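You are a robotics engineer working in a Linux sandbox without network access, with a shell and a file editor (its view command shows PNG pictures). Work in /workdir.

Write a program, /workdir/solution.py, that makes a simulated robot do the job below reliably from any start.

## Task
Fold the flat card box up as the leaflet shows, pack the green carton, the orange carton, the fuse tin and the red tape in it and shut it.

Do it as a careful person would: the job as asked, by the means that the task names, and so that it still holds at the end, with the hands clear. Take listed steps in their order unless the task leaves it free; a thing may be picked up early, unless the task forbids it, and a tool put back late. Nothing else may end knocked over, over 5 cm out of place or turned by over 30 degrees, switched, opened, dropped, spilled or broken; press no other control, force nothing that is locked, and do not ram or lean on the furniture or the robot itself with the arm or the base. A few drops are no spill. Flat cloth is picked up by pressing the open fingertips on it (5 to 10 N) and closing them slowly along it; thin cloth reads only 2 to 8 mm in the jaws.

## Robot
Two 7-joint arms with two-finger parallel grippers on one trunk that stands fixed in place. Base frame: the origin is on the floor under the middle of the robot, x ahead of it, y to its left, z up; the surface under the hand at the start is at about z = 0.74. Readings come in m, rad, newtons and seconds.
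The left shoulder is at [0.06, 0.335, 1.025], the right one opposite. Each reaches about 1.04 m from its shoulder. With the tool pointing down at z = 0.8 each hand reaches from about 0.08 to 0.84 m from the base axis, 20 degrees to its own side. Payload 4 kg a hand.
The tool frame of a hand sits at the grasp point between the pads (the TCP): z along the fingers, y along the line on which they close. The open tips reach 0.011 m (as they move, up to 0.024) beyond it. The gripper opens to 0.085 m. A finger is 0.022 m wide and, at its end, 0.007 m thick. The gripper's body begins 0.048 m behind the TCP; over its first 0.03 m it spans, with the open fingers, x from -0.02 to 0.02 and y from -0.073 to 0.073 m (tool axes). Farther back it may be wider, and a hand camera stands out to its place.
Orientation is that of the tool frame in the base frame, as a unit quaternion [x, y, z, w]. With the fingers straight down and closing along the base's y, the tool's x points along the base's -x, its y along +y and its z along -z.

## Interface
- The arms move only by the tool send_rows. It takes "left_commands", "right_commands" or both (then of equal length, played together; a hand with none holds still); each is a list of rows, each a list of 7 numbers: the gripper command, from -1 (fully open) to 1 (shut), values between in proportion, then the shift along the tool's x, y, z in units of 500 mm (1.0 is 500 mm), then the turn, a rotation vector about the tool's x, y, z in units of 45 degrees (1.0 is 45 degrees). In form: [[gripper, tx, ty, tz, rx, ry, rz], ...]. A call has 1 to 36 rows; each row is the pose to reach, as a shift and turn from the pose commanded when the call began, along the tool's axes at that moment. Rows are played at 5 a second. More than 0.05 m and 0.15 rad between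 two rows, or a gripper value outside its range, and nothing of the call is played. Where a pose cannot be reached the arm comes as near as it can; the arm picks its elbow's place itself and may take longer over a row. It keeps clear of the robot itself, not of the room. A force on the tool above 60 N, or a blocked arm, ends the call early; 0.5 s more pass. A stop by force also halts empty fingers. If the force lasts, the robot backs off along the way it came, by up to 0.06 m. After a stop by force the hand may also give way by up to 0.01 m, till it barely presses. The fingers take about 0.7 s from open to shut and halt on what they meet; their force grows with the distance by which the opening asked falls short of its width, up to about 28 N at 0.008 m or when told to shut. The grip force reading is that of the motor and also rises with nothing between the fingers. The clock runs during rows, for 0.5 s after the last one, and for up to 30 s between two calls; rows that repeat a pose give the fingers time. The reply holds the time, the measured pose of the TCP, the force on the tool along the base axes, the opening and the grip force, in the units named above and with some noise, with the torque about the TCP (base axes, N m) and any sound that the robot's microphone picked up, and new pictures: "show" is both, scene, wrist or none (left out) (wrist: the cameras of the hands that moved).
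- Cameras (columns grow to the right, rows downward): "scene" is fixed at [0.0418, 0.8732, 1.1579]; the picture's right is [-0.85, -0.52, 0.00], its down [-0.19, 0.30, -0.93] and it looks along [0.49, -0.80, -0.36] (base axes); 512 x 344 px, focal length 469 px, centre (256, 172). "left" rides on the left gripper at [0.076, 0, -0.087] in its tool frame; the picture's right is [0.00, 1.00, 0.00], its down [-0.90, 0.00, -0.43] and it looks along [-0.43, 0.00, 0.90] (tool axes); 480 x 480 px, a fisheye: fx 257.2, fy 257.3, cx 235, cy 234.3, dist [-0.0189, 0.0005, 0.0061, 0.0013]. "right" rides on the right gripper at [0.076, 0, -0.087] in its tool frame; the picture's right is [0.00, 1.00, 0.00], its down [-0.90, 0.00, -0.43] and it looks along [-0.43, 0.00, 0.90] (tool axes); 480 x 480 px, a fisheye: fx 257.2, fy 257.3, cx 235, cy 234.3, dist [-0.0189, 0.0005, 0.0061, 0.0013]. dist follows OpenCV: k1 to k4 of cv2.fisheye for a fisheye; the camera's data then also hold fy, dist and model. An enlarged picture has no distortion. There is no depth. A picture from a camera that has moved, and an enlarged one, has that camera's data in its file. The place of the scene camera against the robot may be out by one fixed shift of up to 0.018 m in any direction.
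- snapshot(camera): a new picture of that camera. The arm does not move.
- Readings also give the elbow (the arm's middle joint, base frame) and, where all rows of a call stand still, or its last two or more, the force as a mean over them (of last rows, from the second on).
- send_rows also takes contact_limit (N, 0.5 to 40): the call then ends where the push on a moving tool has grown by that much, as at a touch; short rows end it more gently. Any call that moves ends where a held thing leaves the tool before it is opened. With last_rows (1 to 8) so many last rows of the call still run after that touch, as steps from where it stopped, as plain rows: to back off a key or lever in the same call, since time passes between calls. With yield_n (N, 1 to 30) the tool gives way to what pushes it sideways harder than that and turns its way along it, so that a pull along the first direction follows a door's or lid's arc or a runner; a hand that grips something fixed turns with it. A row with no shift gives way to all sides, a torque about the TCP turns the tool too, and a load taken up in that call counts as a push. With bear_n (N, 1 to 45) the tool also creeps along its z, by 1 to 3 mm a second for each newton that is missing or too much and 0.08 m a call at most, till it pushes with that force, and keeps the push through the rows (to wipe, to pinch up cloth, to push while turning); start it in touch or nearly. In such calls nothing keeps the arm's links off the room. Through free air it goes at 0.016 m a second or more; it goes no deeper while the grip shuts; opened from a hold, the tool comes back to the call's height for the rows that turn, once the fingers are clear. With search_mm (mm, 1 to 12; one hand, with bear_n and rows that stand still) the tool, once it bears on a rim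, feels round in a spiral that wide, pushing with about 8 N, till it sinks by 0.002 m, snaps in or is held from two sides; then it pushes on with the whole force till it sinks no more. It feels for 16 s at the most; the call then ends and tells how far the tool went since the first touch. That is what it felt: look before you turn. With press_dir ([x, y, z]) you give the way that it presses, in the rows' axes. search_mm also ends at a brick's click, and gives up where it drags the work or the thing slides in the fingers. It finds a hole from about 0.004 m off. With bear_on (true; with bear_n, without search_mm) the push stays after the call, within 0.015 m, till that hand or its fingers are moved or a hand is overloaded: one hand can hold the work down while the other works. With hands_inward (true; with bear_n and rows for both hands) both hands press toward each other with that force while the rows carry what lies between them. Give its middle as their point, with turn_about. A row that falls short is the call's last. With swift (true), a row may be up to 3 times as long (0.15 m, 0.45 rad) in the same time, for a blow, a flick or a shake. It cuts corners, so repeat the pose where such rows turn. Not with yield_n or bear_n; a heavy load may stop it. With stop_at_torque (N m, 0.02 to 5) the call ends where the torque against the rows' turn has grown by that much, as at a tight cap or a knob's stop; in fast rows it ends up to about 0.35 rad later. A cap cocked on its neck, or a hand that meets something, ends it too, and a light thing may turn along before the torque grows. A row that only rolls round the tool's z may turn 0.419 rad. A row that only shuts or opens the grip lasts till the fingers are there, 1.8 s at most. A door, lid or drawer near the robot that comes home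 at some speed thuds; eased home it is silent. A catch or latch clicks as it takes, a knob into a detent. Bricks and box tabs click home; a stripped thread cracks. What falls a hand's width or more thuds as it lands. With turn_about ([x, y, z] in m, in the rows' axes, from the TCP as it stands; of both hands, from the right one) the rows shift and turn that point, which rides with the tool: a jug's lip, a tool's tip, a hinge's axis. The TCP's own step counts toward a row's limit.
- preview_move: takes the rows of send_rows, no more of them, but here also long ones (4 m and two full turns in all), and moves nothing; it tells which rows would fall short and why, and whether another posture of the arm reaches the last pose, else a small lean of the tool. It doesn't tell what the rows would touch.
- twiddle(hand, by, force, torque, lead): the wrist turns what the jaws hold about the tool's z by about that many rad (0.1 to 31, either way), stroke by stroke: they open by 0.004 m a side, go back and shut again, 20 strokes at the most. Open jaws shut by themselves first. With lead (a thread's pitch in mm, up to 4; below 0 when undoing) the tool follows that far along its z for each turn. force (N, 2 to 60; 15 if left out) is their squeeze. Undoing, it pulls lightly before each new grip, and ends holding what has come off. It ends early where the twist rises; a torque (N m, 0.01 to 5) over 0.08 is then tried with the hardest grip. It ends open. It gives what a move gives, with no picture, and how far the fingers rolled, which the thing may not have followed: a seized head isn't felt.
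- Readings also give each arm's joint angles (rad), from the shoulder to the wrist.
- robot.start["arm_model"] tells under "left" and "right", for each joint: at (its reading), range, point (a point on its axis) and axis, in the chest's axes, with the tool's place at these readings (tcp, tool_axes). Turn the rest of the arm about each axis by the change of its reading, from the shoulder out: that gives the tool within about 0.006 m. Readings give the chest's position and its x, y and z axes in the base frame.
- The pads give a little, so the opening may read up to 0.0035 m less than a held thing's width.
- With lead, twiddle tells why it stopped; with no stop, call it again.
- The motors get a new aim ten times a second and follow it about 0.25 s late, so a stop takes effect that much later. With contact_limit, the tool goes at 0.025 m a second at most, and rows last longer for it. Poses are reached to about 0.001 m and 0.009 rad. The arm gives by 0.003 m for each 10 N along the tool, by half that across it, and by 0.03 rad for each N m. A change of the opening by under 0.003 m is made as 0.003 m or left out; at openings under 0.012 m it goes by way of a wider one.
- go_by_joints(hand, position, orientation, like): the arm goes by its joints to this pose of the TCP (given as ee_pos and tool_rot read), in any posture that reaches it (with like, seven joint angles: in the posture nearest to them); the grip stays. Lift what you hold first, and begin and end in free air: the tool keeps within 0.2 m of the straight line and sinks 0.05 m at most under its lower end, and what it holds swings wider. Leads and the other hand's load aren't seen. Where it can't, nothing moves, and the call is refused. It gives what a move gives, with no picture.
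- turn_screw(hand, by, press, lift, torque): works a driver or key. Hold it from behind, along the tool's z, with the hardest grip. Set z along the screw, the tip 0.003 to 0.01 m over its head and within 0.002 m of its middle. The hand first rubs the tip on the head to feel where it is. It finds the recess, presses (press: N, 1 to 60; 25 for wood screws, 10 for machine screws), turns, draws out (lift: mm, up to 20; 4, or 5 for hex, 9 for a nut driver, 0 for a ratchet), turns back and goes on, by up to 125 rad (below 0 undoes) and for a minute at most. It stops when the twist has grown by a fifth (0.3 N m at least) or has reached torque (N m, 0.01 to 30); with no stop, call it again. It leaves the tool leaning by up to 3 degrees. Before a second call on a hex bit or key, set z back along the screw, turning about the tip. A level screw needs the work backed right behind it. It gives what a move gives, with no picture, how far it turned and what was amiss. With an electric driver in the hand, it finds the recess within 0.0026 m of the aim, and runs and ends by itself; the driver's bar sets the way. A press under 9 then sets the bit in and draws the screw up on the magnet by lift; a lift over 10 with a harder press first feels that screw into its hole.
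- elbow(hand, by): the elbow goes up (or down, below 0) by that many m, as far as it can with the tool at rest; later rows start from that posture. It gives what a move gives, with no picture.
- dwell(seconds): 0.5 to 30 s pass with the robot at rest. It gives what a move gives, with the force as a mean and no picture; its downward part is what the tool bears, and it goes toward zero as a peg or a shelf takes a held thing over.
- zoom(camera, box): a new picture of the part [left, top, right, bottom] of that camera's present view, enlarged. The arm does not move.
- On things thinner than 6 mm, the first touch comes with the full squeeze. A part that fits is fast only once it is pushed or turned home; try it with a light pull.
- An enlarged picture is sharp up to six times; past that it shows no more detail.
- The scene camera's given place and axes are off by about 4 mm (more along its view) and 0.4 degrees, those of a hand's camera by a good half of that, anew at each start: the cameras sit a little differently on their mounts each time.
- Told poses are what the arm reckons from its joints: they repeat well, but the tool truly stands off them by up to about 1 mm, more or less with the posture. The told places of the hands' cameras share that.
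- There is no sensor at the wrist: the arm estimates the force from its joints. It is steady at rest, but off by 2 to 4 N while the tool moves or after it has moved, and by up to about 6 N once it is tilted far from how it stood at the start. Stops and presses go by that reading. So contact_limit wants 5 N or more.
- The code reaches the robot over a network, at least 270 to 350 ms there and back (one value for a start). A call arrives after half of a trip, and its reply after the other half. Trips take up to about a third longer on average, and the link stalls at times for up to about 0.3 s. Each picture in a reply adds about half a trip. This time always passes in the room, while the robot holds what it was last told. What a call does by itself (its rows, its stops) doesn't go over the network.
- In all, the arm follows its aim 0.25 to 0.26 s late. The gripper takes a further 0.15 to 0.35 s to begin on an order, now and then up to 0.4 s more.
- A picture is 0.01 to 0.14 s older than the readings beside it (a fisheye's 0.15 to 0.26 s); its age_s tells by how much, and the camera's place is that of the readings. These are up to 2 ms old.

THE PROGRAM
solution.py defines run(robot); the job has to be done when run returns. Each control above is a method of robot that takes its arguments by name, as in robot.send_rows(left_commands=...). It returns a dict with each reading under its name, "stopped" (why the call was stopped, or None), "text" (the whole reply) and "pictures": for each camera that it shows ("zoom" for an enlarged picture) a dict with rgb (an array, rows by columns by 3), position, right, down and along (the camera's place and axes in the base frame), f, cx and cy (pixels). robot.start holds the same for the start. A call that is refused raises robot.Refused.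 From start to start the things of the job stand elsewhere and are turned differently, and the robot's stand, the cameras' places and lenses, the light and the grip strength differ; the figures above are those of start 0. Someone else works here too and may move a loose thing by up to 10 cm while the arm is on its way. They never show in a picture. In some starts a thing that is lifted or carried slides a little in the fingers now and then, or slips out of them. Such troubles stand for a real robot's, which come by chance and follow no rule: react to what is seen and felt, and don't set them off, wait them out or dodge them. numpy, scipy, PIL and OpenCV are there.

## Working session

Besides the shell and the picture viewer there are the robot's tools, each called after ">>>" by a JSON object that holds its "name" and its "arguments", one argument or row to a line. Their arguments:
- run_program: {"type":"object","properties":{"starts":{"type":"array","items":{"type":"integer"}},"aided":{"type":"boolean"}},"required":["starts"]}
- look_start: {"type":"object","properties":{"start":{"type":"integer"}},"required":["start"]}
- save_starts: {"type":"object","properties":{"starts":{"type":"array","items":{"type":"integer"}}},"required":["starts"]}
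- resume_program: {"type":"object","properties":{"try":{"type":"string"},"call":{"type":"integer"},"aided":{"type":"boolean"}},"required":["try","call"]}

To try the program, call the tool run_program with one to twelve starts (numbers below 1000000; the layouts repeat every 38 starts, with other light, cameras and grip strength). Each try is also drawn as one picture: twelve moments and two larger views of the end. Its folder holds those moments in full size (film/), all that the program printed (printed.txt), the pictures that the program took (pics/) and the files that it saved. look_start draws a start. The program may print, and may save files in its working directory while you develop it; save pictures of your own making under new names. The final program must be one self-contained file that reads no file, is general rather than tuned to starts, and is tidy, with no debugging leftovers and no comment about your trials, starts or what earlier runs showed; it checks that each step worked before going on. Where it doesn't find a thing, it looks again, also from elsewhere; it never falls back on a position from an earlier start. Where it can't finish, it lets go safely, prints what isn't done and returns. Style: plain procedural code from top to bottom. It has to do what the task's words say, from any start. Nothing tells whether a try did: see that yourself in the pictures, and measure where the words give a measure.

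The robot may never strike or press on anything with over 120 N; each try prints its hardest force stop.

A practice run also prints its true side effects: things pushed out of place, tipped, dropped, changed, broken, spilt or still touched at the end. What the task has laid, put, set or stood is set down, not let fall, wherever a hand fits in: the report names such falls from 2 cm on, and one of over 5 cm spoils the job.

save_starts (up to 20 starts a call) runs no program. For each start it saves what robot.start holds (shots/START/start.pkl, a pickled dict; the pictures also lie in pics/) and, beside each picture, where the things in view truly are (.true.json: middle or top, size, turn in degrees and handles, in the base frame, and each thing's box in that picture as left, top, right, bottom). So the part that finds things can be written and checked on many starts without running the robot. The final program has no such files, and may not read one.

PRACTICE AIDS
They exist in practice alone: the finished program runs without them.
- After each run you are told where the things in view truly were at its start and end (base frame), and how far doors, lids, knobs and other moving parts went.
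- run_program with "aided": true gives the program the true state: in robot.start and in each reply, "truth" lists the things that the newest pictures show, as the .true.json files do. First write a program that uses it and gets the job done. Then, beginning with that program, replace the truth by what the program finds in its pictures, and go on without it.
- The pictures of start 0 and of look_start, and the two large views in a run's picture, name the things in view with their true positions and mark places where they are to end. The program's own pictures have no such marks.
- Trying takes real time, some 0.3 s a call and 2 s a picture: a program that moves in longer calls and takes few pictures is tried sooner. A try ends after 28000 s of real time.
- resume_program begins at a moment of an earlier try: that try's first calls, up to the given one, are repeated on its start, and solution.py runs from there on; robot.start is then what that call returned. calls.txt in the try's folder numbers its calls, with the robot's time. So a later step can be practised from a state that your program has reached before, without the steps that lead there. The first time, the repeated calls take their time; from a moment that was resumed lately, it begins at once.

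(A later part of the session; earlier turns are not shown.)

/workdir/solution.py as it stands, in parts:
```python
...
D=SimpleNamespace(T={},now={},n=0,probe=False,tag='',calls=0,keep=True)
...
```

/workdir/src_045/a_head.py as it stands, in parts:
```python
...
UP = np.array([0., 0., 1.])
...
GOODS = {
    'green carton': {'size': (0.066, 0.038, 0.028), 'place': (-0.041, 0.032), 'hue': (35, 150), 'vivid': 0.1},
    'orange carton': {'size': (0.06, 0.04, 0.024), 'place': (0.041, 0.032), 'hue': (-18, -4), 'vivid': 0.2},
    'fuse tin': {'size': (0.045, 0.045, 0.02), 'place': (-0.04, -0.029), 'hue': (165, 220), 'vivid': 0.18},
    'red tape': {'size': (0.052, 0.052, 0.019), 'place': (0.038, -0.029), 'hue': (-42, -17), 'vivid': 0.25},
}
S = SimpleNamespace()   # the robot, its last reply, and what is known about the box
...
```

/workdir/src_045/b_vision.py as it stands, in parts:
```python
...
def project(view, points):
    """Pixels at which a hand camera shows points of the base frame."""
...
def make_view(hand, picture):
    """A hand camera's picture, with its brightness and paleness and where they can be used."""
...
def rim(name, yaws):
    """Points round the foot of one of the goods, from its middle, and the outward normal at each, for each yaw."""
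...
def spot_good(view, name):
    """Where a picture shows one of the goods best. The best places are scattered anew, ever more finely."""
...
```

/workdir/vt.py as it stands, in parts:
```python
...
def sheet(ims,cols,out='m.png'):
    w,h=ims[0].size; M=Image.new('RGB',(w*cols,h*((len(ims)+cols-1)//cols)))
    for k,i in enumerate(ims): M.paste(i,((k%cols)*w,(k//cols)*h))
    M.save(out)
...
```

>>> {"name": "run_program", "arguments": {
  "starts": [13,33,11,17,29,30,35,51],
  "aided": true
}}

```text
start 13: the program ran to its end; ended at 792 s after 332 calls; force stops 0; side effects: none; picture: runs/045_start13/film.png
truly, at the start (base frame, m): flat card box middle [0.443, 0.097, 0.741], turned -125.0 degrees; green carton middle [0.432, -0.14, 0.765], turned -11.0 degrees; flat card box inside top [0.445, 0.097, 0.743], turned -125.0 degrees; orange carton middle [0.416, -0.223, 0.763], turned -11.0 degrees; fuse tin middle [0.317, -0.118, 0.761], turned -101.0 degrees; red tape middle [0.301, -0.201, 0.76], turned -101.0 degrees; small goods board middle [0.363, -0.17, 0.745], turned -101.0 degrees; flat card box back wall middle [0.529, 0.038, 0.741], turned to -0.0 degrees (shut 90.0, open 0.0); flat card box right side middle [0.375, 0.0, 0.741], turned to 0.0 degrees (shut 90.0, open 0.0); flat card box front wall middle [0.358, 0.157, 0.741], turned to -0.0 degrees (shut 90.0, open 0.0); flat card box left side middle [0.512, 0.195, 0.741], turned to 0.0 degrees (shut 90.0, open 0.0); flat card box right lid wing middle [0.55, -0.11, 0.741], turned to 0.0 degrees (shut 90.0, open 0.0); flat card box right back ear middle [0.46, -0.059, 0.741], turned to 0.0 degrees (shut 90.0, open 0.0); flat card box wall top middle [0.337, 0.172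, 0.741], turned to -0.0 degrees (shut 90.0, open 0.0); flat card box left back ear middle [0.596, 0.136, 0.741], turned to 0.0 degrees (shut 90.0, open 0.0); flat card box right front ear middle [0.288, 0.061, 0.741], turned to -0.0 degrees (shut 90.0, open 0.0)
truly, at the end (base frame, m): flat card box middle [0.509, 0.076, 0.741], turned 1.0 degrees; green carton middle [0.468, 0.106, 0.757], turned 0.0 degrees; flat card box inside top [0.509, 0.077, 0.743], turned 1.0 degrees; orange carton middle [0.55, 0.105, 0.755], turned 1.0 degrees; fuse tin middle [0.317, -0.118, 0.761], turned -101.0 degrees; red tape middle [0.301, -0.201, 0.76], turned -101.0 degrees; flat card box lid flap middle [0.506, 0.328, 0.865], turned to 47.7 degrees (shut 90.0, open 0.0); flat card box right back ear middle [0.58, 0.152, 0.764], turned to 95.1 degrees (shut 90.0, open 0.0); flat card box wall top middle [0.51, -0.003, 0.786], turned to 92.3 degrees (shut 90.0, open 0.0); flat card box left back ear middle [0.437, 0.151, 0.764], turned to 94.9 degrees (shut 90.0, open 0.0); flat card box back wall middle [0.508, 0.176, 0.754], turned to 32.5 degrees (shut 90.0, open 0.0); flat card box right side middle [0.606, 0.077, 0.764], turned to 89.4 degrees (shut 90.0, open 0.0); flat card box left side middle [0.413, 0.074, 0.764], turned to 89.4 degrees (shut 90.0, open 0.0); flat card box inner wall middle [0.51, 0.001, 0.764], turned to 86.8 degrees (shut 90.0, open 0.0); flat card box lid middle [0.507, 0.26, 0.807], turned to -0.3 degrees (shut 90.0, open 0.0); flat card box front wall middle [0.51, -0.006, 0.764], turned to 89.4 degrees (shut 90.0, open 0.0)
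truly, parts that move: flat card box back wall turns from 90 (shut) to 0 (open) degrees: -0 at the start, -0.1 to 32.5 on the way, 32.5 at the end; flat card box right side turns from 90 (shut) to 0 (open) degrees: 0 at the start, 0 to 158.7 on the way, 89.4 at the end; flat card box front wall turns from 90 (shut) to 0 (open) degrees: -0 at the start, -0 to 90.6 on the way, 89.4 at the end; flat card box left side turns from 90 (shut) to 0 (open) degrees: 0 at the start, 0 to 160.8 on the way, 89.4 at the end; flat card box right lid wing turns from 90 (shut) to 0 (open) degrees: 0 at the start, 0 to 172 on the way, 98.8 at the end; flat card box right back ear turns from 90 (shut) to 0 (open) degrees: 0 at the start, -70.3 to 172 on the way, 95.1 at the end; flat card box wall top turns from 90 (shut) to 0 (open) degrees: -0 at the start, -0 to 117.4 on the way, 92.3 at the end; flat card box left back ear turns from 90 (shut) to 0 (open) degrees: 0 at the start, -78.3 to 172 on the way, 94.9 at the end
Not done: packing the goods, shutting the lid (pack failed: a pose is out of reach).

start 33: the program ran to its end; ended at 856 s after 352 calls; force stops 0; side effects: none; picture: runs/045_start33/film.png
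truly, at the start (base frame, m): flat card box middle [0.509, 0.113, 0.741], turned -74.0 degrees; green carton middle [0.509, -0.263, 0.765], turned -65.0 degrees; flat card box inside top [0.511, 0.113, 0.743], turned -74.0 degrees; orange carton middle [0.433, -0.298, 0.763], turned -65.0 degrees; fuse tin middle [0.461, -0.156, 0.761], turned -155.0 degrees; red tape middle [0.384, -0.191, 0.76], turned -155.0 degrees; small goods board middle [0.445, -0.224, 0.745], turned -155.0 degrees; flat card box front wall middle [0.409, 0.084, 0.741], turned to -0.0 degrees (shut 90.0, open 0.0); flat card box wall top middle [0.384, 0.076, 0.741], turned to -0.0 degrees (shut 90.0, open 0.0); flat card box inner wall middle [0.36, 0.069, 0.741], turned to 0.0 degrees (shut 90.0, open 0.0); flat card box right front ear middle [0.44, -0.031, 0.741], turned to -0.0 degrees (shut 90.0, open 0.0); flat card box right side middle [0.543, -0.001, 0.741], turned to 0.0 degrees (shut 90.0, open 0.0); flat card box left front ear middle [0.373, 0.197, 0.741], turned to -0.0 degrees (shut 90.0, open 0.0); flat card box left side middle [0.476, 0.227, 0.741], turned to 0.0 degrees (shut 90.0, open 0.0); flat card box back wall middle [0.609, 0.142, 0.741], turned to -0.0 degrees (shut 90.0, open 0.0); flat card box right back ear middle [0.642, 0.028, 0.741], turned to 0.0 degrees (shut 90.0, open 0.0)
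truly, at the end (base frame, m): flat card box middle [0.512, 0.039, 0.741], turned 1.0 degrees; flat card box inside top [0.512, 0.04, 0.743], turned 1.0 degrees; red tape middle [0.551, 0.009, 0.752], turned -64.0 degrees; flat card box lid middle [0.512, 0.046, 0.787], turned to 92.3 degrees (shut 90.0, open 0.0); flat card box back wall middle [0.51, 0.121, 0.764], turned to 87.2 degrees (shut 90.0, open 0.0); flat card box wall top middle [0.513, -0.04, 0.786], turned to 91.4 degrees (shut 90.0, open 0.0); flat card box right back ear middle [0.582, 0.119, 0.764], turned to 89.3 degrees (shut 90.0, open 0.0); flat card box right lid wing middle [0.601, 0.044, 0.77], turned to 98.1 degrees (shut 90.0, open 0.0); flat card box left back ear middle [0.439, 0.116, 0.764], turned to 89.3 degrees (shut 90.0, open 0.0); flat card box left lid wing middle [0.422, 0.041, 0.77], turned to 97.1 degrees (shut 90.0, open 0.0); flat card box lid flap middle [0.513, -0.032, 0.77], turned to 87.1 degrees (shut 90.0, open 0.0); flat card box right side middle [0.608, 0.041, 0.764], turned to 89.3 degrees (shut 90.0, open 0.0); flat card box left side middle [0.415, 0.037, 0.764], turned to 89.3 degrees (shut 90.0, open 0.0); flat card box inner wall middle [0.513, -0.036, 0.764], turned to 87.7 degrees (shut 90.0, open 0.0); flat card box front wall middle [0.513, -0.043, 0.764], turned to 89.3 degrees (shut 90.0, open 0.0); small goods board middle [0.445, -0.224, 0.745], turned -155.0 degrees
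truly, parts that move: flat card box front wall turns from 90 (shut) to 0 (open) degrees: -0 at the start, -0 to 90.6 on the way, 89.3 at the end; flat card box wall top turns from 90 (shut) to 0 (open) degrees: -0 at the start, -0 to 117 on the way, 91.4 at the end; flat card box inner wall turns from 90 (shut) to 0 (open) degrees: 0 at the start, 0 to 108.2 on the way, 87.7 at the end; flat card box right front ear turns from 90 (shut) to 0 (open) degrees: -0 at the start, -76 to 164 on the way, 89.6 at the end; flat card box right side turns from 90 (shut) to 0 (open) degrees: 0 at the start, 0 to 160.1 on the way, 89.3 at the end; flat card box left front ear turns from 90 (shut) to 0 (open) degrees: -0 at the start, -78.3 to 163.3 on the way, 89.6 at the end; flat card box left side turns from 90 (shut) to 0 (open) degrees: 0 at the start, 0 to 160.7 on the way, 89.3 at the end; flat card box back wall turns from 90 (shut) to 0 (open) degrees: -0 at the start, -0.2 to 90.8 on the way, 87.2 at the end
The box is folded, packed and shut.

start 11: the program ran to its end; ended at 963 s after 397 calls; force stops 0; side effects: none; picture: runs/045_start11/film.png
truly, at the start (base frame, m): flat card box middle [0.407, 0.136, 0.741], turned 14.0 degrees; green carton middle [0.39, -0.147, 0.765], turned 44.0 degrees; flat card box inside top [0.406, 0.138, 0.743], turned 14.0 degrees; orange carton middle [0.448, -0.208, 0.763], turned 44.0 degrees; fuse tin middle [0.305, -0.228, 0.761], turned -46.0 degrees; red tape middle [0.363, -0.288, 0.76], turned -46.0 degrees; small goods board middle [0.374, -0.22, 0.745], turned -46.0 degrees; flat card box right side middle [0.523, 0.164, 0.741], turned to 0.0 degrees (shut 90.0, open 0.0); flat card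 box front wall middle [0.432, 0.035, 0.741], turned to -0.0 degrees (shut 90.0, open 0.0); flat card box back wall middle [0.382, 0.237, 0.741], turned to -0.0 degrees (shut 90.0, open 0.0); flat card box wall top middle [0.438, 0.009, 0.741], turned to -0.0 degrees (shut 90.0, open 0.0); flat card box right front ear middle [0.548, 0.061, 0.741], turned to -0.0 degrees (shut 90.0, open 0.0); flat card box right back ear middle [0.498, 0.265, 0.741], turned to 0.0 degrees (shut 90.0, open 0.0); flat card box left side middle [0.291, 0.107, 0.741], turned to 0.0 degrees (shut 90.0, open 0.0); flat card box inner wall middle [0.444, -0.015, 0.741], turned to 0.0 degrees (shut 90.0, open 0.0); flat card box left front ear middle [0.317, 0.004, 0.741], turned to -0.0 degrees (shut 90.0, open 0.0)
truly, at the end (base frame, m): flat card box middle [0.51, 0.042, 0.741], turned 1.0 degrees; green carton middle [0.471, 0.072, 0.757], turned 1.0 degrees; flat card box inside top [0.51, 0.043, 0.743], turned 1.0 degrees; fuse tin middle [0.471, 0.012, 0.753], turned 45.0 degrees; flat card box lid middle [0.51, 0.049, 0.787], turned to 92.4 degrees (shut 90.0, open 0.0); flat card box back wall middle [0.509, 0.124, 0.764], turned to 87.2 degrees (shut 90.0, open 0.0); flat card box wall top middle [0.512, -0.037, 0.786], turned to 91.3 degrees (shut 90.0, open 0.0); flat card box right back ear middle [0.58, 0.121, 0.764], turned to 89.3 degrees (shut 90.0, open 0.0); flat card box left back ear middle [0.438, 0.119, 0.764], turned to 89.3 degrees (shut 90.0, open 0.0); flat card box right lid wing middle [0.6, 0.047, 0.77], turned to 98.1 degrees (shut 90.0, open 0.0); flat card box left lid wing middle [0.42, 0.044, 0.77], turned to 97.2 degrees (shut 90.0, open 0.0); flat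 card box lid flap middle [0.511, -0.029, 0.769], turned to 87.0 degrees (shut 90.0, open 0.0); flat card box right side middle [0.607, 0.043, 0.764], turned to 89.3 degrees (shut 90.0, open 0.0); flat card box left side middle [0.414, 0.04, 0.764], turned to 89.3 degrees (shut 90.0, open 0.0); flat card box inner wall middle [0.512, -0.033, 0.764], turned to 87.8 degrees (shut 90.0, open 0.0); flat card box front wall middle [0.512, -0.04, 0.764], turned to 89.3 degrees (shut 90.0, open 0.0)
truly, parts that move: flat card box right side turns from 90 (shut) to 0 (open) degrees: 0 at the start, 0 to 160.7 on the way, 89.3 at the end; flat card box front wall turns from 90 (shut) to 0 (open) degrees: -0 at the start, -0 to 90.9 on the way, 89.3 at the end; flat card box back wall turns from 90 (shut) to 0 (open) degrees: -0 at the start, -0.1 to 90.8 on the way, 87.2 at the end; flat card box wall top turns from 90 (shut) to 0 (open) degrees: -0 at the start, -0 to 116.5 on the way, 91.3 at the end; flat card box right front ear turns from 90 (shut) to 0 (open) degrees: -0 at the start, -78 to 161.6 on the way, 89.6 at the end; flat card box right back ear turns from 90 (shut) to 0 (open) degrees: 0 at the start, -77.9 to 172 on the way, 89.3 at the end; flat card box left side turns from 90 (shut) to 0 (open) degrees: 0 at the start, 0 to 160.8 on the way, 89.3 at the end; flat card box inner wall turns from 90 (shut) to 0 (open) degrees: 0 at the start, 0 to 111.1 on the way, 87.8 at the end
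The box is folded, packed and shut.

start 17: the program ran to its end; ended at 1323 s after 550 calls; force stops 0; side effects: none; picture: runs/045_start17/film.png
truly, at the start (base frame, m): flat card box middle [0.372, 0.089, 0.741], turned 11.0 degrees; green carton middle [0.42, -0.358, 0.765], turned -93.0 degrees; flat card box inside top [0.371, 0.091, 0.743], turned 11.0 degrees; orange carton middle [0.336, -0.355, 0.763], turned -93.0 degrees; fuse tin middle [0.425, -0.242, 0.761], turned 177.0 degrees; red tape middle [0.341, -0.238, 0.76], turned 177.0 degrees; flat card box front wall middle [0.391, -0.013, 0.741], turned to -0.0 degrees (shut 90.0, open 0.0); flat card box wall top middle [0.396, -0.039, 0.741], turned to -0.0 degrees (shut 90.0, open 0.0); flat card box inner wall middle [0.401, -0.064, 0.741], turned to 0.0 degrees (shut 90.0, open 0.0); flat card box left front ear middle [0.275, -0.038, 0.741], turned to -0.0 degrees (shut 90.0, open 0.0); flat card box left side middle [0.255, 0.067, 0.741], turned to 0.0 degrees (shut 90.0, open 0.0); flat card box right front ear middle [0.509, 0.007, 0.741], turned to -0.0 degrees (shut 90.0, open 0.0); flat card box right side middle [0.489, 0.111, 0.741], turned to 0.0 degrees (shut 90.0, open 0.0); small goods board middle [0.381, -0.295, 0.745], turned 177.0 degrees; flat card box back wall middle [0.352, 0.191, 0.741], turned to -0.0 degrees (shut 90.0, open 0.0); flat card box left back ear middle [0.235, 0.168, 0.741], turned to 0.0 degrees (shut 90.0, open 0.0)
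truly, at the end (base frame, m): flat card box middle [0.514, 0.035, 0.741], turned 1.0 degrees; green carton middle [0.47, 0.066, 0.757], turned -179.0 degrees; flat card box inside top [0.514, 0.037, 0.743], turned 1.0 degrees; orange carton middle [0.555, 0.067, 0.755], turned -179.0 degrees; fuse tin middle [0.477, -0.305, 0.757], turned 132.0 degrees; red tape middle [0.341, -0.238, 0.76], turned 177.0 degrees; flat card box lid flap middle [0.508, 0.283, 0.871], turned to 48.0 degrees (shut 90.0, open 0.0); flat card box left lid wing middle [0.42, 0.208, 0.826], turned to 97.7 degrees (shut 90.0, open 0.0); flat card box lid middle [0.509, 0.217, 0.81], turned to -0.2 degrees (shut 90.0, open 0.0); flat card box wall top middle [0.515, -0.044, 0.786], turned to 92.8 degrees (shut 90.0, open 0.0); flat card box front wall middle [0.515, -0.047, 0.764], turned to 89.4 degrees (shut 90.0, open 0.0); flat card box inner wall middle [0.515, -0.04, 0.764], turned to 86.3 degrees (shut 90.0, open 0.0); flat card box right lid wing middle [0.599, 0.212, 0.826], turned to 99.0 degrees (shut 90.0, open 0.0); small goods board middle [0.381, -0.295, 0.745], turned 177.0 degrees; flat card box right side middle [0.61, 0.037, 0.764], turned to 89.5 degrees (shut 90.0, open 0.0); flat card box back wall middle [0.511, 0.135, 0.754], turned to 34.4 degrees (shut 90.0, open 0.0)
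truly, parts that move: flat card box front wall turns from 90 (shut) to 0 (open) degrees: -0 at the start, -0 to 90.6 on the way, 89.4 at the end; flat card box wall top turns from 90 (shut) to 0 (open) degrees: -0 at the start, -0 to 120 on the way, 92.8 at the end; flat card box inner wall turns from 90 (shut) to 0 (open) degrees: 0 at the start, 0 to 108.8 on the way, 86.3 at the end; flat card box left front ear turns from 90 (shut) to 0 (open) degrees: -0 at the start, -78.9 to 166.3 on the way, 89.6 at the end; flat card box left side turns from 90 (shut) to 0 (open) degrees: 0 at the start, 0 to 161.2 on the way, 89.5 at the end; flat card box right front ear turns from 90 (shut) to 0 (open) degrees: -0 at the start, -77.2 to 160.3 on the way, 89.6 at the end; flat card box right side turns from 90 (shut) to 0 (open) degrees: 0 at the start, 0 to 160.5 on the way, 89.5 at the end; flat card box back wall turns from 90 (shut) to 0 (open) degrees: -0 at the start, -0.2 to 34.6 on the way, 34.4 at the end
Not done: packing the goods, shutting the lid (pack failed: the fuse tin does not stay in sight).

start 29: the program ran to its end; ended at 908 s after 392 calls; force stops 0; side effects: none; picture: runs/045_start29/film.png
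truly, at the start (base frame, m): flat card box middle [0.615, 0.135, 0.741], turned 1.0 degrees; green carton middle [0.496, -0.298, 0.765], turned -176.0 degrees; flat card box inside top [0.615, 0.137, 0.743], turned 1.0 degrees; orange carton middle [0.491, -0.214, 0.763], turned -176.0 degrees; fuse tin middle [0.613, -0.29, 0.761], turned 94.0 degrees; red tape middle [0.608, -0.207, 0.76], turned 94.0 degrees; small goods board middle [0.555, -0.252, 0.745], turned 94.0 degrees; flat card box left side middle [0.496, 0.133, 0.741], turned to 0.0 degrees (shut 90.0, open 0.0); flat card box left back ear middle [0.494, 0.236, 0.741], turned to 0.0 degrees (shut 90.0, open 0.0); flat card box left front ear middle [0.498, 0.026, 0.741], turned to -0.0 degrees (shut 90.0, open 0.0); flat card box left lid wing middle [0.502, 0.339, 0.741], turned to 0.0 degrees (shut 90.0, open 0.0); flat card box back wall middle [0.613, 0.239, 0.741], turned to -0.0 degrees (shut 90.0, open 0.0); flat card box front wall middle [0.617, 0.031, 0.741], turned to -0.0 degrees (shut 90.0, open 0.0); flat card box wall top middle [0.617, 0.005, 0.741], turned to -0.0 degrees (shut 90.0, open 0.0); flat card box inner wall middle [0.618, -0.021, 0.741], turned to 0.0 degrees (shut 90.0, open 0.0); flat card box lid middle [0.611, 0.338, 0.741], turned to 0.0 degrees (shut 90.0, open 0.0)
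truly, at the end (base frame, m): flat card box middle [0.514, 0.03, 0.741], turned 1.0 degrees; flat card box inside top [0.514, 0.032, 0.743], turned 1.0 degrees; flat card box lid middle [0.514, 0.037, 0.787], turned to 92.7 degrees (shut 90.0, open 0.0); flat card box back wall middle [0.513, 0.113, 0.764], turned to 87.2 degrees (shut 90.0, open 0.0); flat card box wall top middle [0.515, -0.048, 0.786], turned to 93.7 degrees (shut 90.0, open 0.0); flat card box right back ear middle [0.585, 0.109, 0.764], turned to 89.4 degrees (shut 90.0, open 0.0); flat card box left back ear middle [0.442, 0.108, 0.764], turned to 89.4 degrees (shut 90.0, open 0.0); flat card box right lid wing middle [0.604, 0.035, 0.77], turned to 98.1 degrees (shut 90.0, open 0.0); flat card box left lid wing middle [0.424, 0.033, 0.769], turned to 97.3 degrees (shut 90.0, open 0.0); flat card box lid flap middle [0.515, -0.04, 0.769], turned to 86.8 degrees (shut 90.0, open 0.0); flat card box right side middle [0.611, 0.031, 0.764], turned to 89.6 degrees (shut 90.0, open 0.0); flat card box left side middle [0.417, 0.029, 0.764], turned to 89.6 degrees (shut 90.0, open 0.0); flat card box inner wall middle [0.515, -0.045, 0.764], turned to 85.3 degrees (shut 90.0, open 0.0); flat card box front wall middle [0.515, -0.052, 0.764], turned to 89.4 degrees (shut 90.0, open 0.0); small goods board middle [0.555, -0.252, 0.745], turned 94.0 degrees
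truly, parts that move: flat card box left side turns from 90 (shut) to 0 (open) degrees: 0 at the start, 0 to 160.9 on the way, 89.6 at the end; flat card box left back ear turns from 90 (shut) to 0 (open) degrees: 0 at the start, -78.6 to 172 on the way, 89.4 at the end; flat card box left front ear turns from 90 (shut) to 0 (open) degrees: -0 at the start, -78.7 to 164.6 on the way, 89.6 at the end; flat card box left lid wing turns from 90 (shut) to 0 (open) degrees: 0 at the start, 0 to 172 on the way, 97.3 at the end; flat card box back wall turns from 90 (shut) to 0 (open) degrees: -0 at the start, -0.1 to 90.7 on the way, 87.2 at the end; flat card box front wall turns from 90 (shut) to 0 (open) degrees: -0 at the start, -0 to 90.9 on the way, 89.4 at the end; flat card box wall top turns from 90 (shut) to 0 (open) degrees: -0 at the start, -0 to 120.6 on the way, 93.7 at the end; flat card box inner wall turns from 90 (shut) to 0 (open) degrees: 0 at the start, -0.5 to 108.7 on the way, 85.3 at the end
The box is folded, packed and shut.

start 30: the program ran to its end; ended at 1024 s after 415 calls; force stops 0; side effects: none; picture: runs/045_start30/film.png
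truly, at the start (base frame, m): flat card box middle [0.463, 0.032, 0.741], turned -93.0 degrees; green carton middle [0.346, -0.257, 0.765], turned -178.0 degrees; flat card box inside top [0.465, 0.031, 0.743], turned -93.0 degrees; orange carton middle [0.342, -0.173, 0.763], turned -178.0 degrees; fuse tin middle [0.463, -0.252, 0.761], turned 92.0 degrees; red tape middle [0.459, -0.168, 0.76], turned 92.0 degrees; flat card box left side middle [0.47, 0.15, 0.741], turned to 0.0 degrees (shut 90.0, open 0.0); flat card box front wall middle [0.359, 0.038, 0.741], turned to -0.0 degrees (shut 90.0, open 0.0); flat card box back wall middle [0.567, 0.025, 0.741], turned to -0.0 degrees (shut 90.0, open 0.0); flat card box wall top middle [0.333, 0.039, 0.741], turned to -0.0 degrees (shut 90.0, open 0.0); flat card box left front ear middle [0.364, 0.157, 0.741], turned to -0.0 degrees (shut 90.0, open 0.0); flat card box left back ear middle [0.574, 0.144, 0.741], turned to 0.0 degrees (shut 90.0, open 0.0); flat card box right side middle [0.456, -0.087, 0.741], turned to 0.0 degrees (shut 90.0, open 0.0); flat card box inner wall middle [0.308, 0.041, 0.741], turned to 0.0 degrees (shut 90.0, open 0.0); flat card box right front ear middle [0.35, -0.081, 0.741], turned to -0.0 degrees (shut 90.0, open 0.0); flat card box right back ear middle [0.56, -0.093, 0.741], turned to 0.0 degrees (shut 90.0, open 0.0)
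truly, at the end (base frame, m): flat card box middle [0.508, 0.013, 0.742], turned -2.0 degrees; green carton middle [0.468, 0.047, 0.757], turned 178.0 degrees; flat card box inside top [0.508, 0.015, 0.743], turned -2.0 degrees; orange carton middle [0.552, 0.041, 0.755], turned 178.0 degrees; red tape middle [0.545, -0.023, 0.753], turned -179.0 degrees; flat card box lid middle [0.508, 0.023, 0.804], turned to 81.0 degrees (shut 90.0, open 0.0); flat card box lid flap middle [0.505, -0.056, 0.803], turned to 87.6 degrees (shut 90.0, open 0.0); flat card box right lid wing middle [0.598, 0.013, 0.788], turned to 96.2 degrees (shut 90.0, open 0.0); flat card box left lid wing middle [0.418, 0.02, 0.788], turned to 97.0 degrees (shut 90.0, open 0.0); flat card box back wall middle [0.511, 0.096, 0.764], turned to 85.9 degrees (shut 90.0, open 0.0); flat card box wall top middle [0.505, -0.066, 0.786], turned to 95.2 degrees (shut 90.0, open 0.0); flat card box right back ear middle [0.582, 0.089, 0.764], turned to 89.3 degrees (shut 90.0, open 0.0); flat card box left back ear middle [0.44, 0.094, 0.764], turned to 89.3 degrees (shut 90.0, open 0.0); flat card box right side middle [0.604, 0.009, 0.764], turned to 89.8 degrees (shut 90.0, open 0.0); flat card box left side middle [0.411, 0.017, 0.764], turned to 89.8 degrees (shut 90.0, open 0.0); flat card box inner wall middle [0.505, -0.062, 0.764], turned to 84.9 degrees (shut 90.0, open 0.0)
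truly, parts that move: flat card box left side turns from 90 (shut) to 0 (open) degrees: 0 at the start, 0 to 160.9 on the way, 89.8 at the end; flat card box front wall turns from 90 (shut) to 0 (open) degrees: -0 at the start, -0 to 90.8 on the way, 89.4 at the end; flat card box back wall turns from 90 (shut) to 0 (open) degrees: -0 at the start, -0.3 to 90.7 on the way, 85.9 at the end; flat card box wall top turns from 90 (shut) to 0 (open) degrees: -0 at the start, -0 to 118 on the way, 95.2 at the end; flat card box left front ear turns from 90 (shut) to 0 (open) degrees: -0 at the start, -78.9 to 162.9 on the way, 89.6 at the end; flat card box left back ear turns from 90 (shut) to 0 (open) degrees: 0 at the start, -78.9 to 172 on the way, 89.3 at the end; flat card box right side turns from 90 (shut) to 0 (open) degrees: 0 at the start, 0 to 160.1 on the way, 89.8 at the end; flat card box inner wall turns from 90 (shut) to 0 (open) degrees: 0 at the start, 0 to 110.2 on the way, 84.9 at the end
Not done: shutting the lid (shut lid failed: it did not stay).

start 35: the program ran to its end; ended at 842 s after 352 calls; force stops 0; side effects: none; picture: runs/045_start35/film.png
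truly, at the start (base frame, m): flat card box middle [0.613, 0.089, 0.741], turned 45.0 degrees; green carton middle [0.575, -0.347, 0.765], turned -121.0 degrees; flat card box inside top [0.612, 0.09, 0.743], turned 45.0 degrees; orange carton middle [0.504, -0.303, 0.763], turned -121.0 degrees; fuse tin middle [0.636, -0.247, 0.761], turned 149.0 degrees; red tape middle [0.564, -0.203, 0.76], turned 149.0 degrees; flat card box back wall middle [0.538, 0.162, 0.741], turned to -0.0 degrees (shut 90.0, open 0.0); flat card box left back ear middle [0.455, 0.077, 0.741], turned to 0.0 degrees (shut 90.0, open 0.0); flat card box left side middle [0.529, 0.004, 0.741], turned to 0.0 degrees (shut 90.0, open 0.0); flat card box lid middle [0.468, 0.231, 0.741], turned to -0.0 degrees (shut 90.0, open 0.0); flat card box left lid wing middle [0.389, 0.155, 0.741], turned to 0.0 degrees (shut 90.0, open 0.0); flat card box front wall middle [0.687, 0.015, 0.741], turned to -0.0 degrees (shut 90.0, open 0.0); flat card box left front ear middle [0.605, -0.071, 0.741], turned to -0.0 degrees (shut 90.0, open 0.0); flat card box right back ear middle [0.622, 0.246, 0.741], turned to 0.0 degrees (shut 90.0, open 0.0); flat card box right side middle [0.696, 0.173, 0.741], turned to 0.0 degrees (shut 90.0, open 0.0); flat card box wall top middle [0.705, -0.003, 0.741], turned to -0.0 degrees (shut 90.0, open 0.0)
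truly, at the end (base frame, m): flat card box middle [0.513, 0.024, 0.741], turned 1.0 degrees; flat card box inside top [0.513, 0.026, 0.743], turned 1.0 degrees; flat card box lid middle [0.512, 0.031, 0.787], turned to 92.7 degrees (shut 90.0, open 0.0); flat card box back wall middle [0.511, 0.107, 0.764], turned to 87.2 degrees (shut 90.0, open 0.0); flat card box wall top middle [0.514, -0.054, 0.786], turned to 93.4 degrees (shut 90.0, open 0.0); flat card box right back ear middle [0.582, 0.104, 0.764], turned to 89.4 degrees (shut 90.0, open 0.0); flat card box left back ear middle [0.44, 0.101, 0.764], turned to 89.4 degrees (shut 90.0, open 0.0); flat card box right lid wing middle [0.602, 0.03, 0.77], turned to 98.6 degrees (shut 90.0, open 0.0); flat card box left lid wing middle [0.423, 0.027, 0.77], turned to 98.4 degrees (shut 90.0, open 0.0); flat card box lid flap middle [0.514, -0.046, 0.769], turned to 86.8 degrees (shut 90.0, open 0.0); flat card box right side middle [0.609, 0.026, 0.764], turned to 89.6 degrees (shut 90.0, open 0.0); flat card box left side middle [0.416, 0.022, 0.764], turned to 89.6 degrees (shut 90.0, open 0.0); flat card box inner wall middle [0.514, -0.051, 0.764], turned to 85.7 degrees (shut 90.0, open 0.0); flat card box front wall middle [0.514, -0.058, 0.764], turned to 89.4 degrees (shut 90.0, open 0.0); small goods board middle [0.572, -0.272, 0.745], turned 149.0 degrees
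truly, parts that move: flat card box back wall turns from 90 (shut) to 0 (open) degrees: -0 at the start, -0.1 to 90.8 on the way, 87.2 at the end; flat card box left back ear turns from 90 (shut) to 0 (open) degrees: 0 at the start, -78.5 to 172 on the way, 89.4 at the end; flat card box left side turns from 90 (shut) to 0 (open) degrees: 0 at the start, 0 to 160.8 on the way, 89.6 at the end; flat card box lid turns from 90 (shut) to 0 (open) degrees: -0 at the start, -1 to 92.7 on the way, 92.7 at the end; flat card box left lid wing turns from 90 (shut) to 0 (open) degrees: 0 at the start, 0 to 172 on the way, 98.4 at the end; flat card box front wall turns from 90 (shut) to 0 (open) degrees: -0 at the start, -0 to 91 on the way, 89.4 at the end; flat card box left front ear turns from 90 (shut) to 0 (open) degrees: -0 at the start, -78.5 to 164.9 on the way, 89.6 at the end; flat card box right back ear turns from 90 (shut) to 0 (open) degrees: 0 at the start, -76.7 to 172 on the way, 89.4 at the end
The box is folded, packed and shut.

start 51: the program ran to its end; ended at 835 s after 346 calls; force stops 0; side effects: none; picture: runs/045_start51/film.png
truly, at the start (base frame, m): flat card box middle [0.443, 0.097, 0.741], turned -125.0 degrees; green carton middle [0.432, -0.14, 0.765], turned -11.0 degrees; flat card box inside top [0.445, 0.096, 0.743], turned -125.0 degrees; orange carton middle [0.416, -0.223, 0.763], turned -11.0 degrees; fuse tin middle [0.317, -0.118, 0.761], turned -101.0 degrees; red tape middle [0.301, -0.201, 0.76], turned -101.0 degrees; flat card box left back ear middle [0.596, 0.135, 0.741], turned to 0.0 degrees (shut 90.0, open 0.0); flat card box back wall middle [0.529, 0.038, 0.741], turned to -0.0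 degrees (shut 90.0, open 0.0); flat card box left side middle [0.512, 0.195, 0.741], turned to 0.0 degrees (shut 90.0, open 0.0); flat card box left lid wing middle [0.675, 0.069, 0.741], turned to 0.0 degrees (shut 90.0, open 0.0); flat card box lid middle [0.61, -0.019, 0.741], turned to 0.0 degrees (shut 90.0, open 0.0); flat card box front wall middle [0.358, 0.157, 0.741], turned to -0.0 degrees (shut 90.0, open 0.0); flat card box left front ear middle [0.424, 0.256, 0.741], turned to -0.0 degrees (shut 90.0, open 0.0); flat card box right back ear middle [0.46, -0.06, 0.741], turned to 0.0 degrees (shut 90.0, open 0.0); flat card box right side middle [0.375, 0.0, 0.741], turned to 0.0 degrees (shut 90.0, open 0.0); small goods board middle [0.363, -0.17, 0.745], turned -101.0 degrees
truly, at the end (base frame, m): flat card box middle [0.515, 0.082, 0.741], turned 2.0 degrees; green carton middle [0.473, 0.113, 0.757], turned 1.0 degrees; flat card box inside top [0.515, 0.084, 0.743], turned 2.0 degrees; orange carton middle [0.548, 0.113, 0.755], turned 2.0 degrees; fuse tin middle [0.317, -0.118, 0.761], turned -101.0 degrees; red tape middle [0.301, -0.201, 0.76], turned -101.0 degrees; flat card box lid flap middle [0.508, 0.333, 0.867], turned to 49.8 degrees (shut 90.0, open 0.0); flat card box right back ear middle [0.584, 0.16, 0.764], turned to 95.1 degrees (shut 90.0, open 0.0); flat card box wall top middle [0.517, 0.004, 0.786], turned to 91.0 degrees (shut 90.0, open 0.0); flat card box left back ear middle [0.441, 0.156, 0.764], turned to 96.0 degrees (shut 90.0, open 0.0); flat card box back wall middle [0.512, 0.183, 0.754], turned to 32.9 degrees (shut 90.0, open 0.0); flat card box right side middle [0.612, 0.085, 0.764], turned to 89.3 degrees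 (shut 90.0, open 0.0); flat card box left side middle [0.418, 0.08, 0.764], turned to 89.3 degrees (shut 90.0, open 0.0); flat card box inner wall middle [0.517, 0.008, 0.764], turned to 88.1 degrees (shut 90.0, open 0.0); flat card box lid middle [0.51, 0.266, 0.807], turned to -0.2 degrees (shut 90.0, open 0.0); flat card box front wall middle [0.517, 0.0, 0.764], turned to 89.3 degrees (shut 90.0, open 0.0)
truly, parts that move: flat card box left back ear turns from 90 (shut) to 0 (open) degrees: 0 at the start, -78.2 to 172 on the way, 96 at the end; flat card box back wall turns from 90 (shut) to 0 (open) degrees: -0 at the start, -0.3 to 32.9 on the way, 32.9 at the end; flat card box left side turns from 90 (shut) to 0 (open) degrees: 0 at the start, 0 to 160.8 on the way, 89.3 at the end; flat card box left lid wing turns from 90 (shut) to 0 (open) degrees: 0 at the start, 0 to 172 on the way, 97.2 at the end; flat card box lid turns from 90 (shut) to 0 (open) degrees: 0 at the start, -0.8 to 9.8 on the way, -0.2 at the end; flat card box front wall turns from 90 (shut) to 0 (open) degrees: -0 at the start, -0 to 90.6 on the way, 89.3 at the end; flat card box left front ear turns from 90 (shut) to 0 (open) degrees: -0 at the start, -78.3 to 165.4 on the way, 89.6 at the end; flat card box right back ear turns from 90 (shut) to 0 (open) degrees: 0 at the start, -75.9 to 172 on the way, 95.1 at the end
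Not done: packing the goods, shutting the lid (pack failed: a pose is out of reach).
```

```bash
cd /workdir; for s in 13 17; do echo == $s; awk '/^pack green/,0' runs/045_start$s/log.txt | cut -c1-200 | head -52; done
```

```text
== 13
pack green carton call 266
  goods35 O1.00(1,-1,-4;0) G0.90(0,-1,-4;0) F0.87(-2,0,-5)
   touch 3.7 F 1.3 w60.5 f0
   took  w37.5 f10 roll 349
  look36 r 0.84 e(1.0,-1.1,-0.2) (0.509,0.076,1) 
   touch 0.5 F 0.1 w37.5 f10
  look37 r 0.87 e(1.0,-3.5,-0.1) (0.509,0.076,1) 
  goods37 G0.94(1,-2,-1;-0) F0.52(455,418,-9)
pack orange carton call 282
  goods38 O1.03(1,-0,-3;-0) R1.01(-0,1,-3)
   touch 3.4 F 1.5 w62.1 f0
   took  w39.6 f8 roll 349
  look39 r 0.80 e(2.1,-3.1,-0.1) (0.509,0.076,1) 
   touch 0.3 F 0.2 w39.6 f9
  look40 r 0.87 e(1.4,-3.5,-0.1) (0.509,0.076,1) 
  goods40 G0.95(2,-2,-1;-0) O0.88(2,-1,-3;-1) F0.50(451,415,-5)
pack fuse tin call 298
     > right hand out of reach, approached as far as the arm can: row 5 (row 5: joint 4 at its end (1 is at the shoulder); short by 0.009 m and 0.035 rad)
  FAILED a pose is out of reach call 300
     > right hand out of reach, approached as far as the arm can: row 1 (row 1: joint 4 at its end (1 is at the shoulder); short by 0.024 m and 0.105 rad)
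  look41 r 0.88 e(1.4,-3.1,-0.1) (0.509,0.076,1) 
  goods41 G0.96(1,-2,-2;0) O0.88(2,-1,-2;-0)
  NOT DONE call 305
     > right hand out of reach, approached as far as the arm can: row 5 (row 5: joint 4 at its end (1 is at the shoulder); short by 0.012 m and 0.052 rad)
  FAILED a pose is out of reach call 307
     > right hand out of reach, approached as far as the arm can: row 1 (row 1: joint 4 at its end (1 is at the shoulder); short by 0.024 m and 0.105 rad)
  look42 r 0.88 e(1.4,-4.1,-0.1) (0.509,0.076,1) 
  goods42 G0.94(1,-2,-2;-0) O0.89(2,-1,-3;-1) F0.51(457,421,-11)
  NOT DONE call 312
  FAILED a pose is out of reach call 313
     > right hand out of reach, approached as far as the arm can: row 5 (row 5: joint 4 at its end (1 is at the shoulder); short by 0.017 m and 0.07 rad)
  look43 r 0.89 e(1.0,-2.7,-0.1) (0.509,0.076,1) 
  goods43 G0.96(1,-1,-1;0) O0.89(2,-0,-3;-0)
  NOT DONE call 318
  FAILED a pose is out of reach call 319
     > right hand out of reach, approached as far as the arm can: row 5 (row 5: joint 4 at its end (1 is at the shoulder); short by 0.015 m and 0.07 rad)
  look44 r 0.88 e(1.0,-3.1,-0.2) (0.509,0.076,1) 
  goods44 G0.92(1,-1,-2;-0) O0.88(2,-1,-3;-1) F0.50(453,416,-8)
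  NOT DONE call 324
  FAILED a pose is out of reach call 325
     > right hand out of reach, approached as far as the arm can: row 5 (row 5: joint 4 at its end (1 is at the shoulder); short by 0.015 m and 0.07 rad)
  look45 r 0.88 e(1.2,-2.9,-0.2) (0.509,0.076,1) 
  goods45 G0.94(1,-2,-1;0) O0.88(2,-1,-3;-1) F0.50(454,416,-10)
  NOT DONE call 330
  FAILED pack failed: a pose is out of reach call 330
end FW=89 WT=92 IW=87 BW=32 LF=48 LS=89 LFE=90 LBE=95 LLW=98 RS=89 RFE=90 RBE=95 RLW=99
== 17
pack green carton call 288
  goods37 R1.05(0,-0,-2) O1.02(-1,-1,-3;1) F0.91(0,2,-5) G0.90(-0,-1,-1;0)
   touch 2.8 F 0.1 w60.0 f0
   took  w37.6 f9 roll 87
  look38 r 0.88 e(-1.2,-0.6,0.1) (0.514,0.035,1) 
  FAILED the thing slipped out of the fingers call 298
  look39 r 0.90 e(-0.3,-1.4,-0.0) (0.514,0.035,1) 
  goods39 G0.95(-0,1,-3;-1)
pack orange carton call 303
  goods40 O1.04(-0,-1,-3;1) R1.00(0,0,-2) F0.93(-1,-1,0)
   touch 4.9 F 7.9 w52.4 f1
   took  w39.6 f9 roll 88
  look41 r 0.79 e(-0.4,-2.3,0.1) (0.514,0.035,1) 
   touch 0.0 F 2.3 w39.6 f9
  look42 r 0.91 e(-0.2,-1.9,-0.0) (0.514,0.035,1) 
  goods42 G0.95(-2,1,-3;0) O0.91(1,0,-3;-1)
pack fuse tin call 319
  goods43 R1.06(-2,0,-3) F0.94(-1,0,-3)
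   touch 3.4 F 1.1 w67.2 f0
   took  w44.8 f18 roll 360
  FAILED the thing slipped out of the fingers call 327
  look44 r 0.90 e(-0.5,-0.5,-0.0) (0.514,0.035,1) 
  goods44 G0.95(-2,1,-3;-1) O0.91(0,0,-2;-2) F-tilt159
  goods45 R1.02(-2,0,-4) G0.96(-1,2,-3;-2) O0.74(-3,-11,9;-3) F-tilt159
  goods46 G0.94(-0,-0,1;-1) O0.88(0,0,-3;0) R0.70(-8,-5,-11) F-tilt159
  goods47 R0.98(-0,0,-3) F-tilt159
  goods48 R0.99(-1,2,-3) F0.67(-0,1,3) F-tilt159
  NOT DONE call 340
  goods49 R0.97(-10,2,-8) F-tilt159
  goods50 R1.00(-1,1,-3) G0.96(-1,2,-3;-1) O0.69(-2,-11,9;2) F-tilt159
  goods51 G0.95(-0,-0,0;-1) O0.89(0,0,-3;0) R0.61(-5,-4,-11) F-tilt159
  goods52 R0.98(-0,0,-3) F-tilt159
  goods53 R0.99(-1,1,-2) F0.67(-1,1,3) F-tilt159
  goods54 R0.94(-9,2,-7) F-tilt159
  goods55 R1.01(-1,-0,-4) G0.97(-1,1,-3;-2) O0.66(-1,-12,9;4) F-tilt159
  goods56 G0.96(-2,1,-3;0) O0.89(1,-0,-3;-1) R0.65(-7,-5,-11) F-tilt159
  goods57 R0.98(-0,0,-2) F-tilt159
  goods58 R0.99(-2,1,-4) F0.67(-2,0,3) F-tilt159
  goods59 R0.93(-8,1,-6) F-tilt159
  goods60 R1.01(-1,-0,-4) G0.97(-1,1,-3;-1) O0.68(-3,-12,9;-0) F-tilt159
  goods61 G0.95(0,-0,1;-1) O0.88(0,0,-3;0) R0.70(-9,-5,-11) F-tilt159
  goods62 R0.98(-0,0,-3) F-tilt159
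  goods63 R0.99(-2,1,-3) F0.67(-0,0,4) F-tilt159
  goods64 R0.93(-8,2,-6) F-tilt159
  FAILED the fuse tin does not stay in sight call 379
  look65 r 0.90 e(-0.4,-1.1,0.0) (0.514,0.035,1) 
  goods65 G0.94(-1,1,-3;-0) O0.91(1,1,-3;-1) F-tilt159
  goods66 R1.01(-1,1,-3) G0.97(-1,2,-3;-2) O0.67(-2,-1,-3;1) F-tilt159
  goods67 G0.94(-0,-0,-0;-0) O0.88(0,0,-3;0) R0.70(-8,-5,-11) F-tilt159
  goods68 R0.98(-0,0,-2) F-tilt159
  goods69 R0.99(-1,1,-3) F0.68(1,1,7) F-tilt159
  NOT DONE call 392
```

```bash
cd /workdir && awk '/^pack red/,0' runs/045_start30/log.txt | cut -c1-200; for s in 13 33 11 17 29 30 35 51; do echo == $s; awk '/^pack green/{exit} /^[a-z]/{t=$0} /NOT DONE|FAILED|elbow/{print t " :: " p " :: " $0} {p=$0}' runs/045_start$s/log.txt | cut -c1-200; done
```

```text
pack red tape call 335
  goods46 R0.99(1,-0,-1) F0.90(-0,3,-3) G0.80(-1,-1,-0;-2) O0.70(2,-19,-3;-4)
   touch 2.6 F 1.0 w74.5 f0
   took  w52.0 f19 roll 360
  look47 r 0.91 e(-0.0,-0.7,-0.1) (0.511,0.030,-1) 
   touch -0.6 F 0.6 w52.0 f19
  look48 r 0.90 e(1.5,-3.5,0.0) (0.511,0.030,-1) 
  goods48 G0.97(1,-1,-3;0) F0.96(0,-0,-3) O0.90(2,-1,-3;-1) R0.89(2,-1,-1)
shut_lid call 351
  look49 r 0.68/0.62 e(1.7,1.8,0.0)  BW89/86 lid79/81 LF95/88
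  NOT DONE call 373
  look50 r 0.68/0.68 e(1.6,2.7,-0.0)  BW89/86 lid79/81 LF95/88
  NOT DONE call 383
  look51 r 0.66/0.66 e(1.1,3.3,-0.2)  BW89/86 lid79/81 LF94/88
  NOT DONE call 393
  look52 r 0.68/0.68 e(1.3,3.1,0.2)  BW89/86 lid79/81 LF95/88
  NOT DONE call 403
  look53 r 0.67/0.66 e(1.5,2.5,-0.1)  BW89/86 lid79/81 LF95/88
  NOT DONE call 413
  FAILED shut lid failed: it did not stay call 413
end FW=89 WT=95 IW=85 BW=86 lid=81 LF=88 LS=90 LFE=90 LBE=89 LLW=97 RS=90 RFE=90 RBE=89 RLW=96
== 13
== 33
== 11
fold_side right call 19 ::   look10 r 0.99 e(-0.3,-0.5,0.1)  RS0/0 RFE0/0 RBE0/0 ::   NOT DONE call 40
fold_side left call 61 ::   look13 r 0.96 e(-1.4,-0.7,-0.1) (0.400,0.136,11)  ::   FAILED a pose is out of reach call 69
fold_side left call 61 ::   look14 l 0.87 e(-1.3,-1.5,0.0)  LS6/0 LFE0/0 LBE0/0 ::   NOT DONE call 74
lock_front call 152 ::   look23 l 0.64/0.64 e(-1.2,-1.6,0.0) (0.512,0.137,-1)  ::   FAILED the inner wall did not go down call 169
lock_front call 152 ::   look24 r 0.80 e(-0.2,-0.2,-0.0)  FW55/52 WT62/60 IW32/33 ::   NOT DONE call 174
== 17
lock_front call 127 ::   look21 l 0.66/0.66 e(-0.6,-1.6,-0.0) (0.516,0.090,-1)  ::   FAILED the inner wall did not go down call 145
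lock_front call 127 ::   look22 r 0.84 e(-0.4,0.4,-0.3)  FW53/51 WT62/62 IW32/34 ::   NOT DONE call 151
== 29
fold_side right call 38 ::   look14 l 0.93 e(-0.3,0.3,0.1)  RS13/15 RFE0/0 RBE0/0 ::   NOT DONE call 69
lock_front call 147 ::   look23 l 0.67/0.67 e(-0.2,-0.6,0.3) (0.513,0.089,0)  ::   FAILED the inner wall did not go down call 164
lock_front call 147 ::   look24 r 0.86 e(-0.3,0.6,-0.1)  FW54/52 WT62/63 IW32/33 ::   NOT DONE call 169
== 30
lock_front call 127 ::   look21 l 0.74 e(1.4,-0.1,0.0) (0.512,0.113,0)  ::   FAILED the inner wall did not go down call 145
lock_front call 127 ::   look22 r 0.86 e(1.4,-0.9,-0.2)  FW54/52 WT62/60 IW31/34 ::   NOT DONE call 150
== 35
== 51
```

```bash
cd /workdir; cat > t14.py <<'E'
from vt import *
ims=[]
for r,n in [a.split(':') for a in sys.argv[2:]]:
    l=pickle.load(open(f'runs/{r}/look{int(n):03d}.pkl','rb')); S.mount_error=l['mount']; v=make_view(l['hand'],l['pic'])
    im=Image.fromarray(l['pic']['rgb']).convert('RGB'); D=ImageDraw.Draw(im); name=sys.argv[1]
    g=spot_good(v,name); p=project(v,g.foot+UP*GOODS[name]['size'][2]+rim(name,[g.yaw])[0][0]); 
    for x,y in p: D.point((x,y),fill=(0,255,0))
    D.text((5,5),'%s %s %.2f'%(r,n,g.score),fill=(255,255,0)); ims.append(im)
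sheet(ims,3)
E
python3 t14.py "fuse tin" 045_start13:37 045_start17:45 045_start17:46 045_start17:47 045_start17:48 045_start17:49; sed -n 1,22p runs/045_start11/log.txt | cut -c1-220
```

```text
     tuck (0.044, -0.3009) -> 0.761 -0.2308
     tuck (-0.089, -0.1452) -> 0.534 -0.0749
cal True e(-0.6,-1.4,0.0) [2.1, -5.1, 3.5, 0.0, 0.1, -0.4] [0.5, 1.6, 1.7, 0.0, 0.3, -0.2]
  goods8 O0.95(-1,0,1;-1) R0.88(0,-1,1) G0.81(-1,2,-8;-1) F0.79(-3,0,-8)
fold_side right call 19
  look9 l 0.98 e(-1.0,-2.2,-0.1) (0.407,0.136,14) 
  look10 r 0.99 e(-0.3,-0.5,0.1)  RS0/0 RFE0/0 RBE0/0
  NOT DONE call 40
  look11 l 0.98 e(-0.9,-2.0,-0.0) (0.403,0.136,12) 
  look12 r 0.94 e(-0.5,-0.5,0.1)  RS94/90 RFE-41/-40 RBE-41/-40
fold_side left call 61
  look13 r 0.96 e(-1.4,-0.7,-0.1) (0.400,0.136,11) 
  FAILED a pose is out of reach call 69
     > right hand out of reach, approached as far as the arm can: row 3 (row 3: joint 4 at its end (1 is at the shoulder); short by 0.02 m and 0.0 rad)
     > right hand out of reach, approached as far as the arm can: row 2 (row 2: joint 4 at its end (1 is at the shoulder); short by 0.009 m and 0.0 rad)
  look14 l 0.87 e(-1.3,-1.5,0.0)  LS6/0 LFE0/0 LBE0/0
  NOT DONE call 74
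  look15 r 0.84 e(-0.5,0.0,0.1) (0.520,0.140,0) 
  look16 l 0.83 e(-1.4,-0.8,-0.0)  LS95/91 LFE-42/-41 LBE-40/-41
fold_ears back 165 72 call 95
  look17 r 0.90 e(-0.4,0.1,-0.0) (0.517,0.138,-1) 
  look18 l 0.68/0.67 e(-1.3,-0.9,0.2)  LBE86/87 RBE85/85
```

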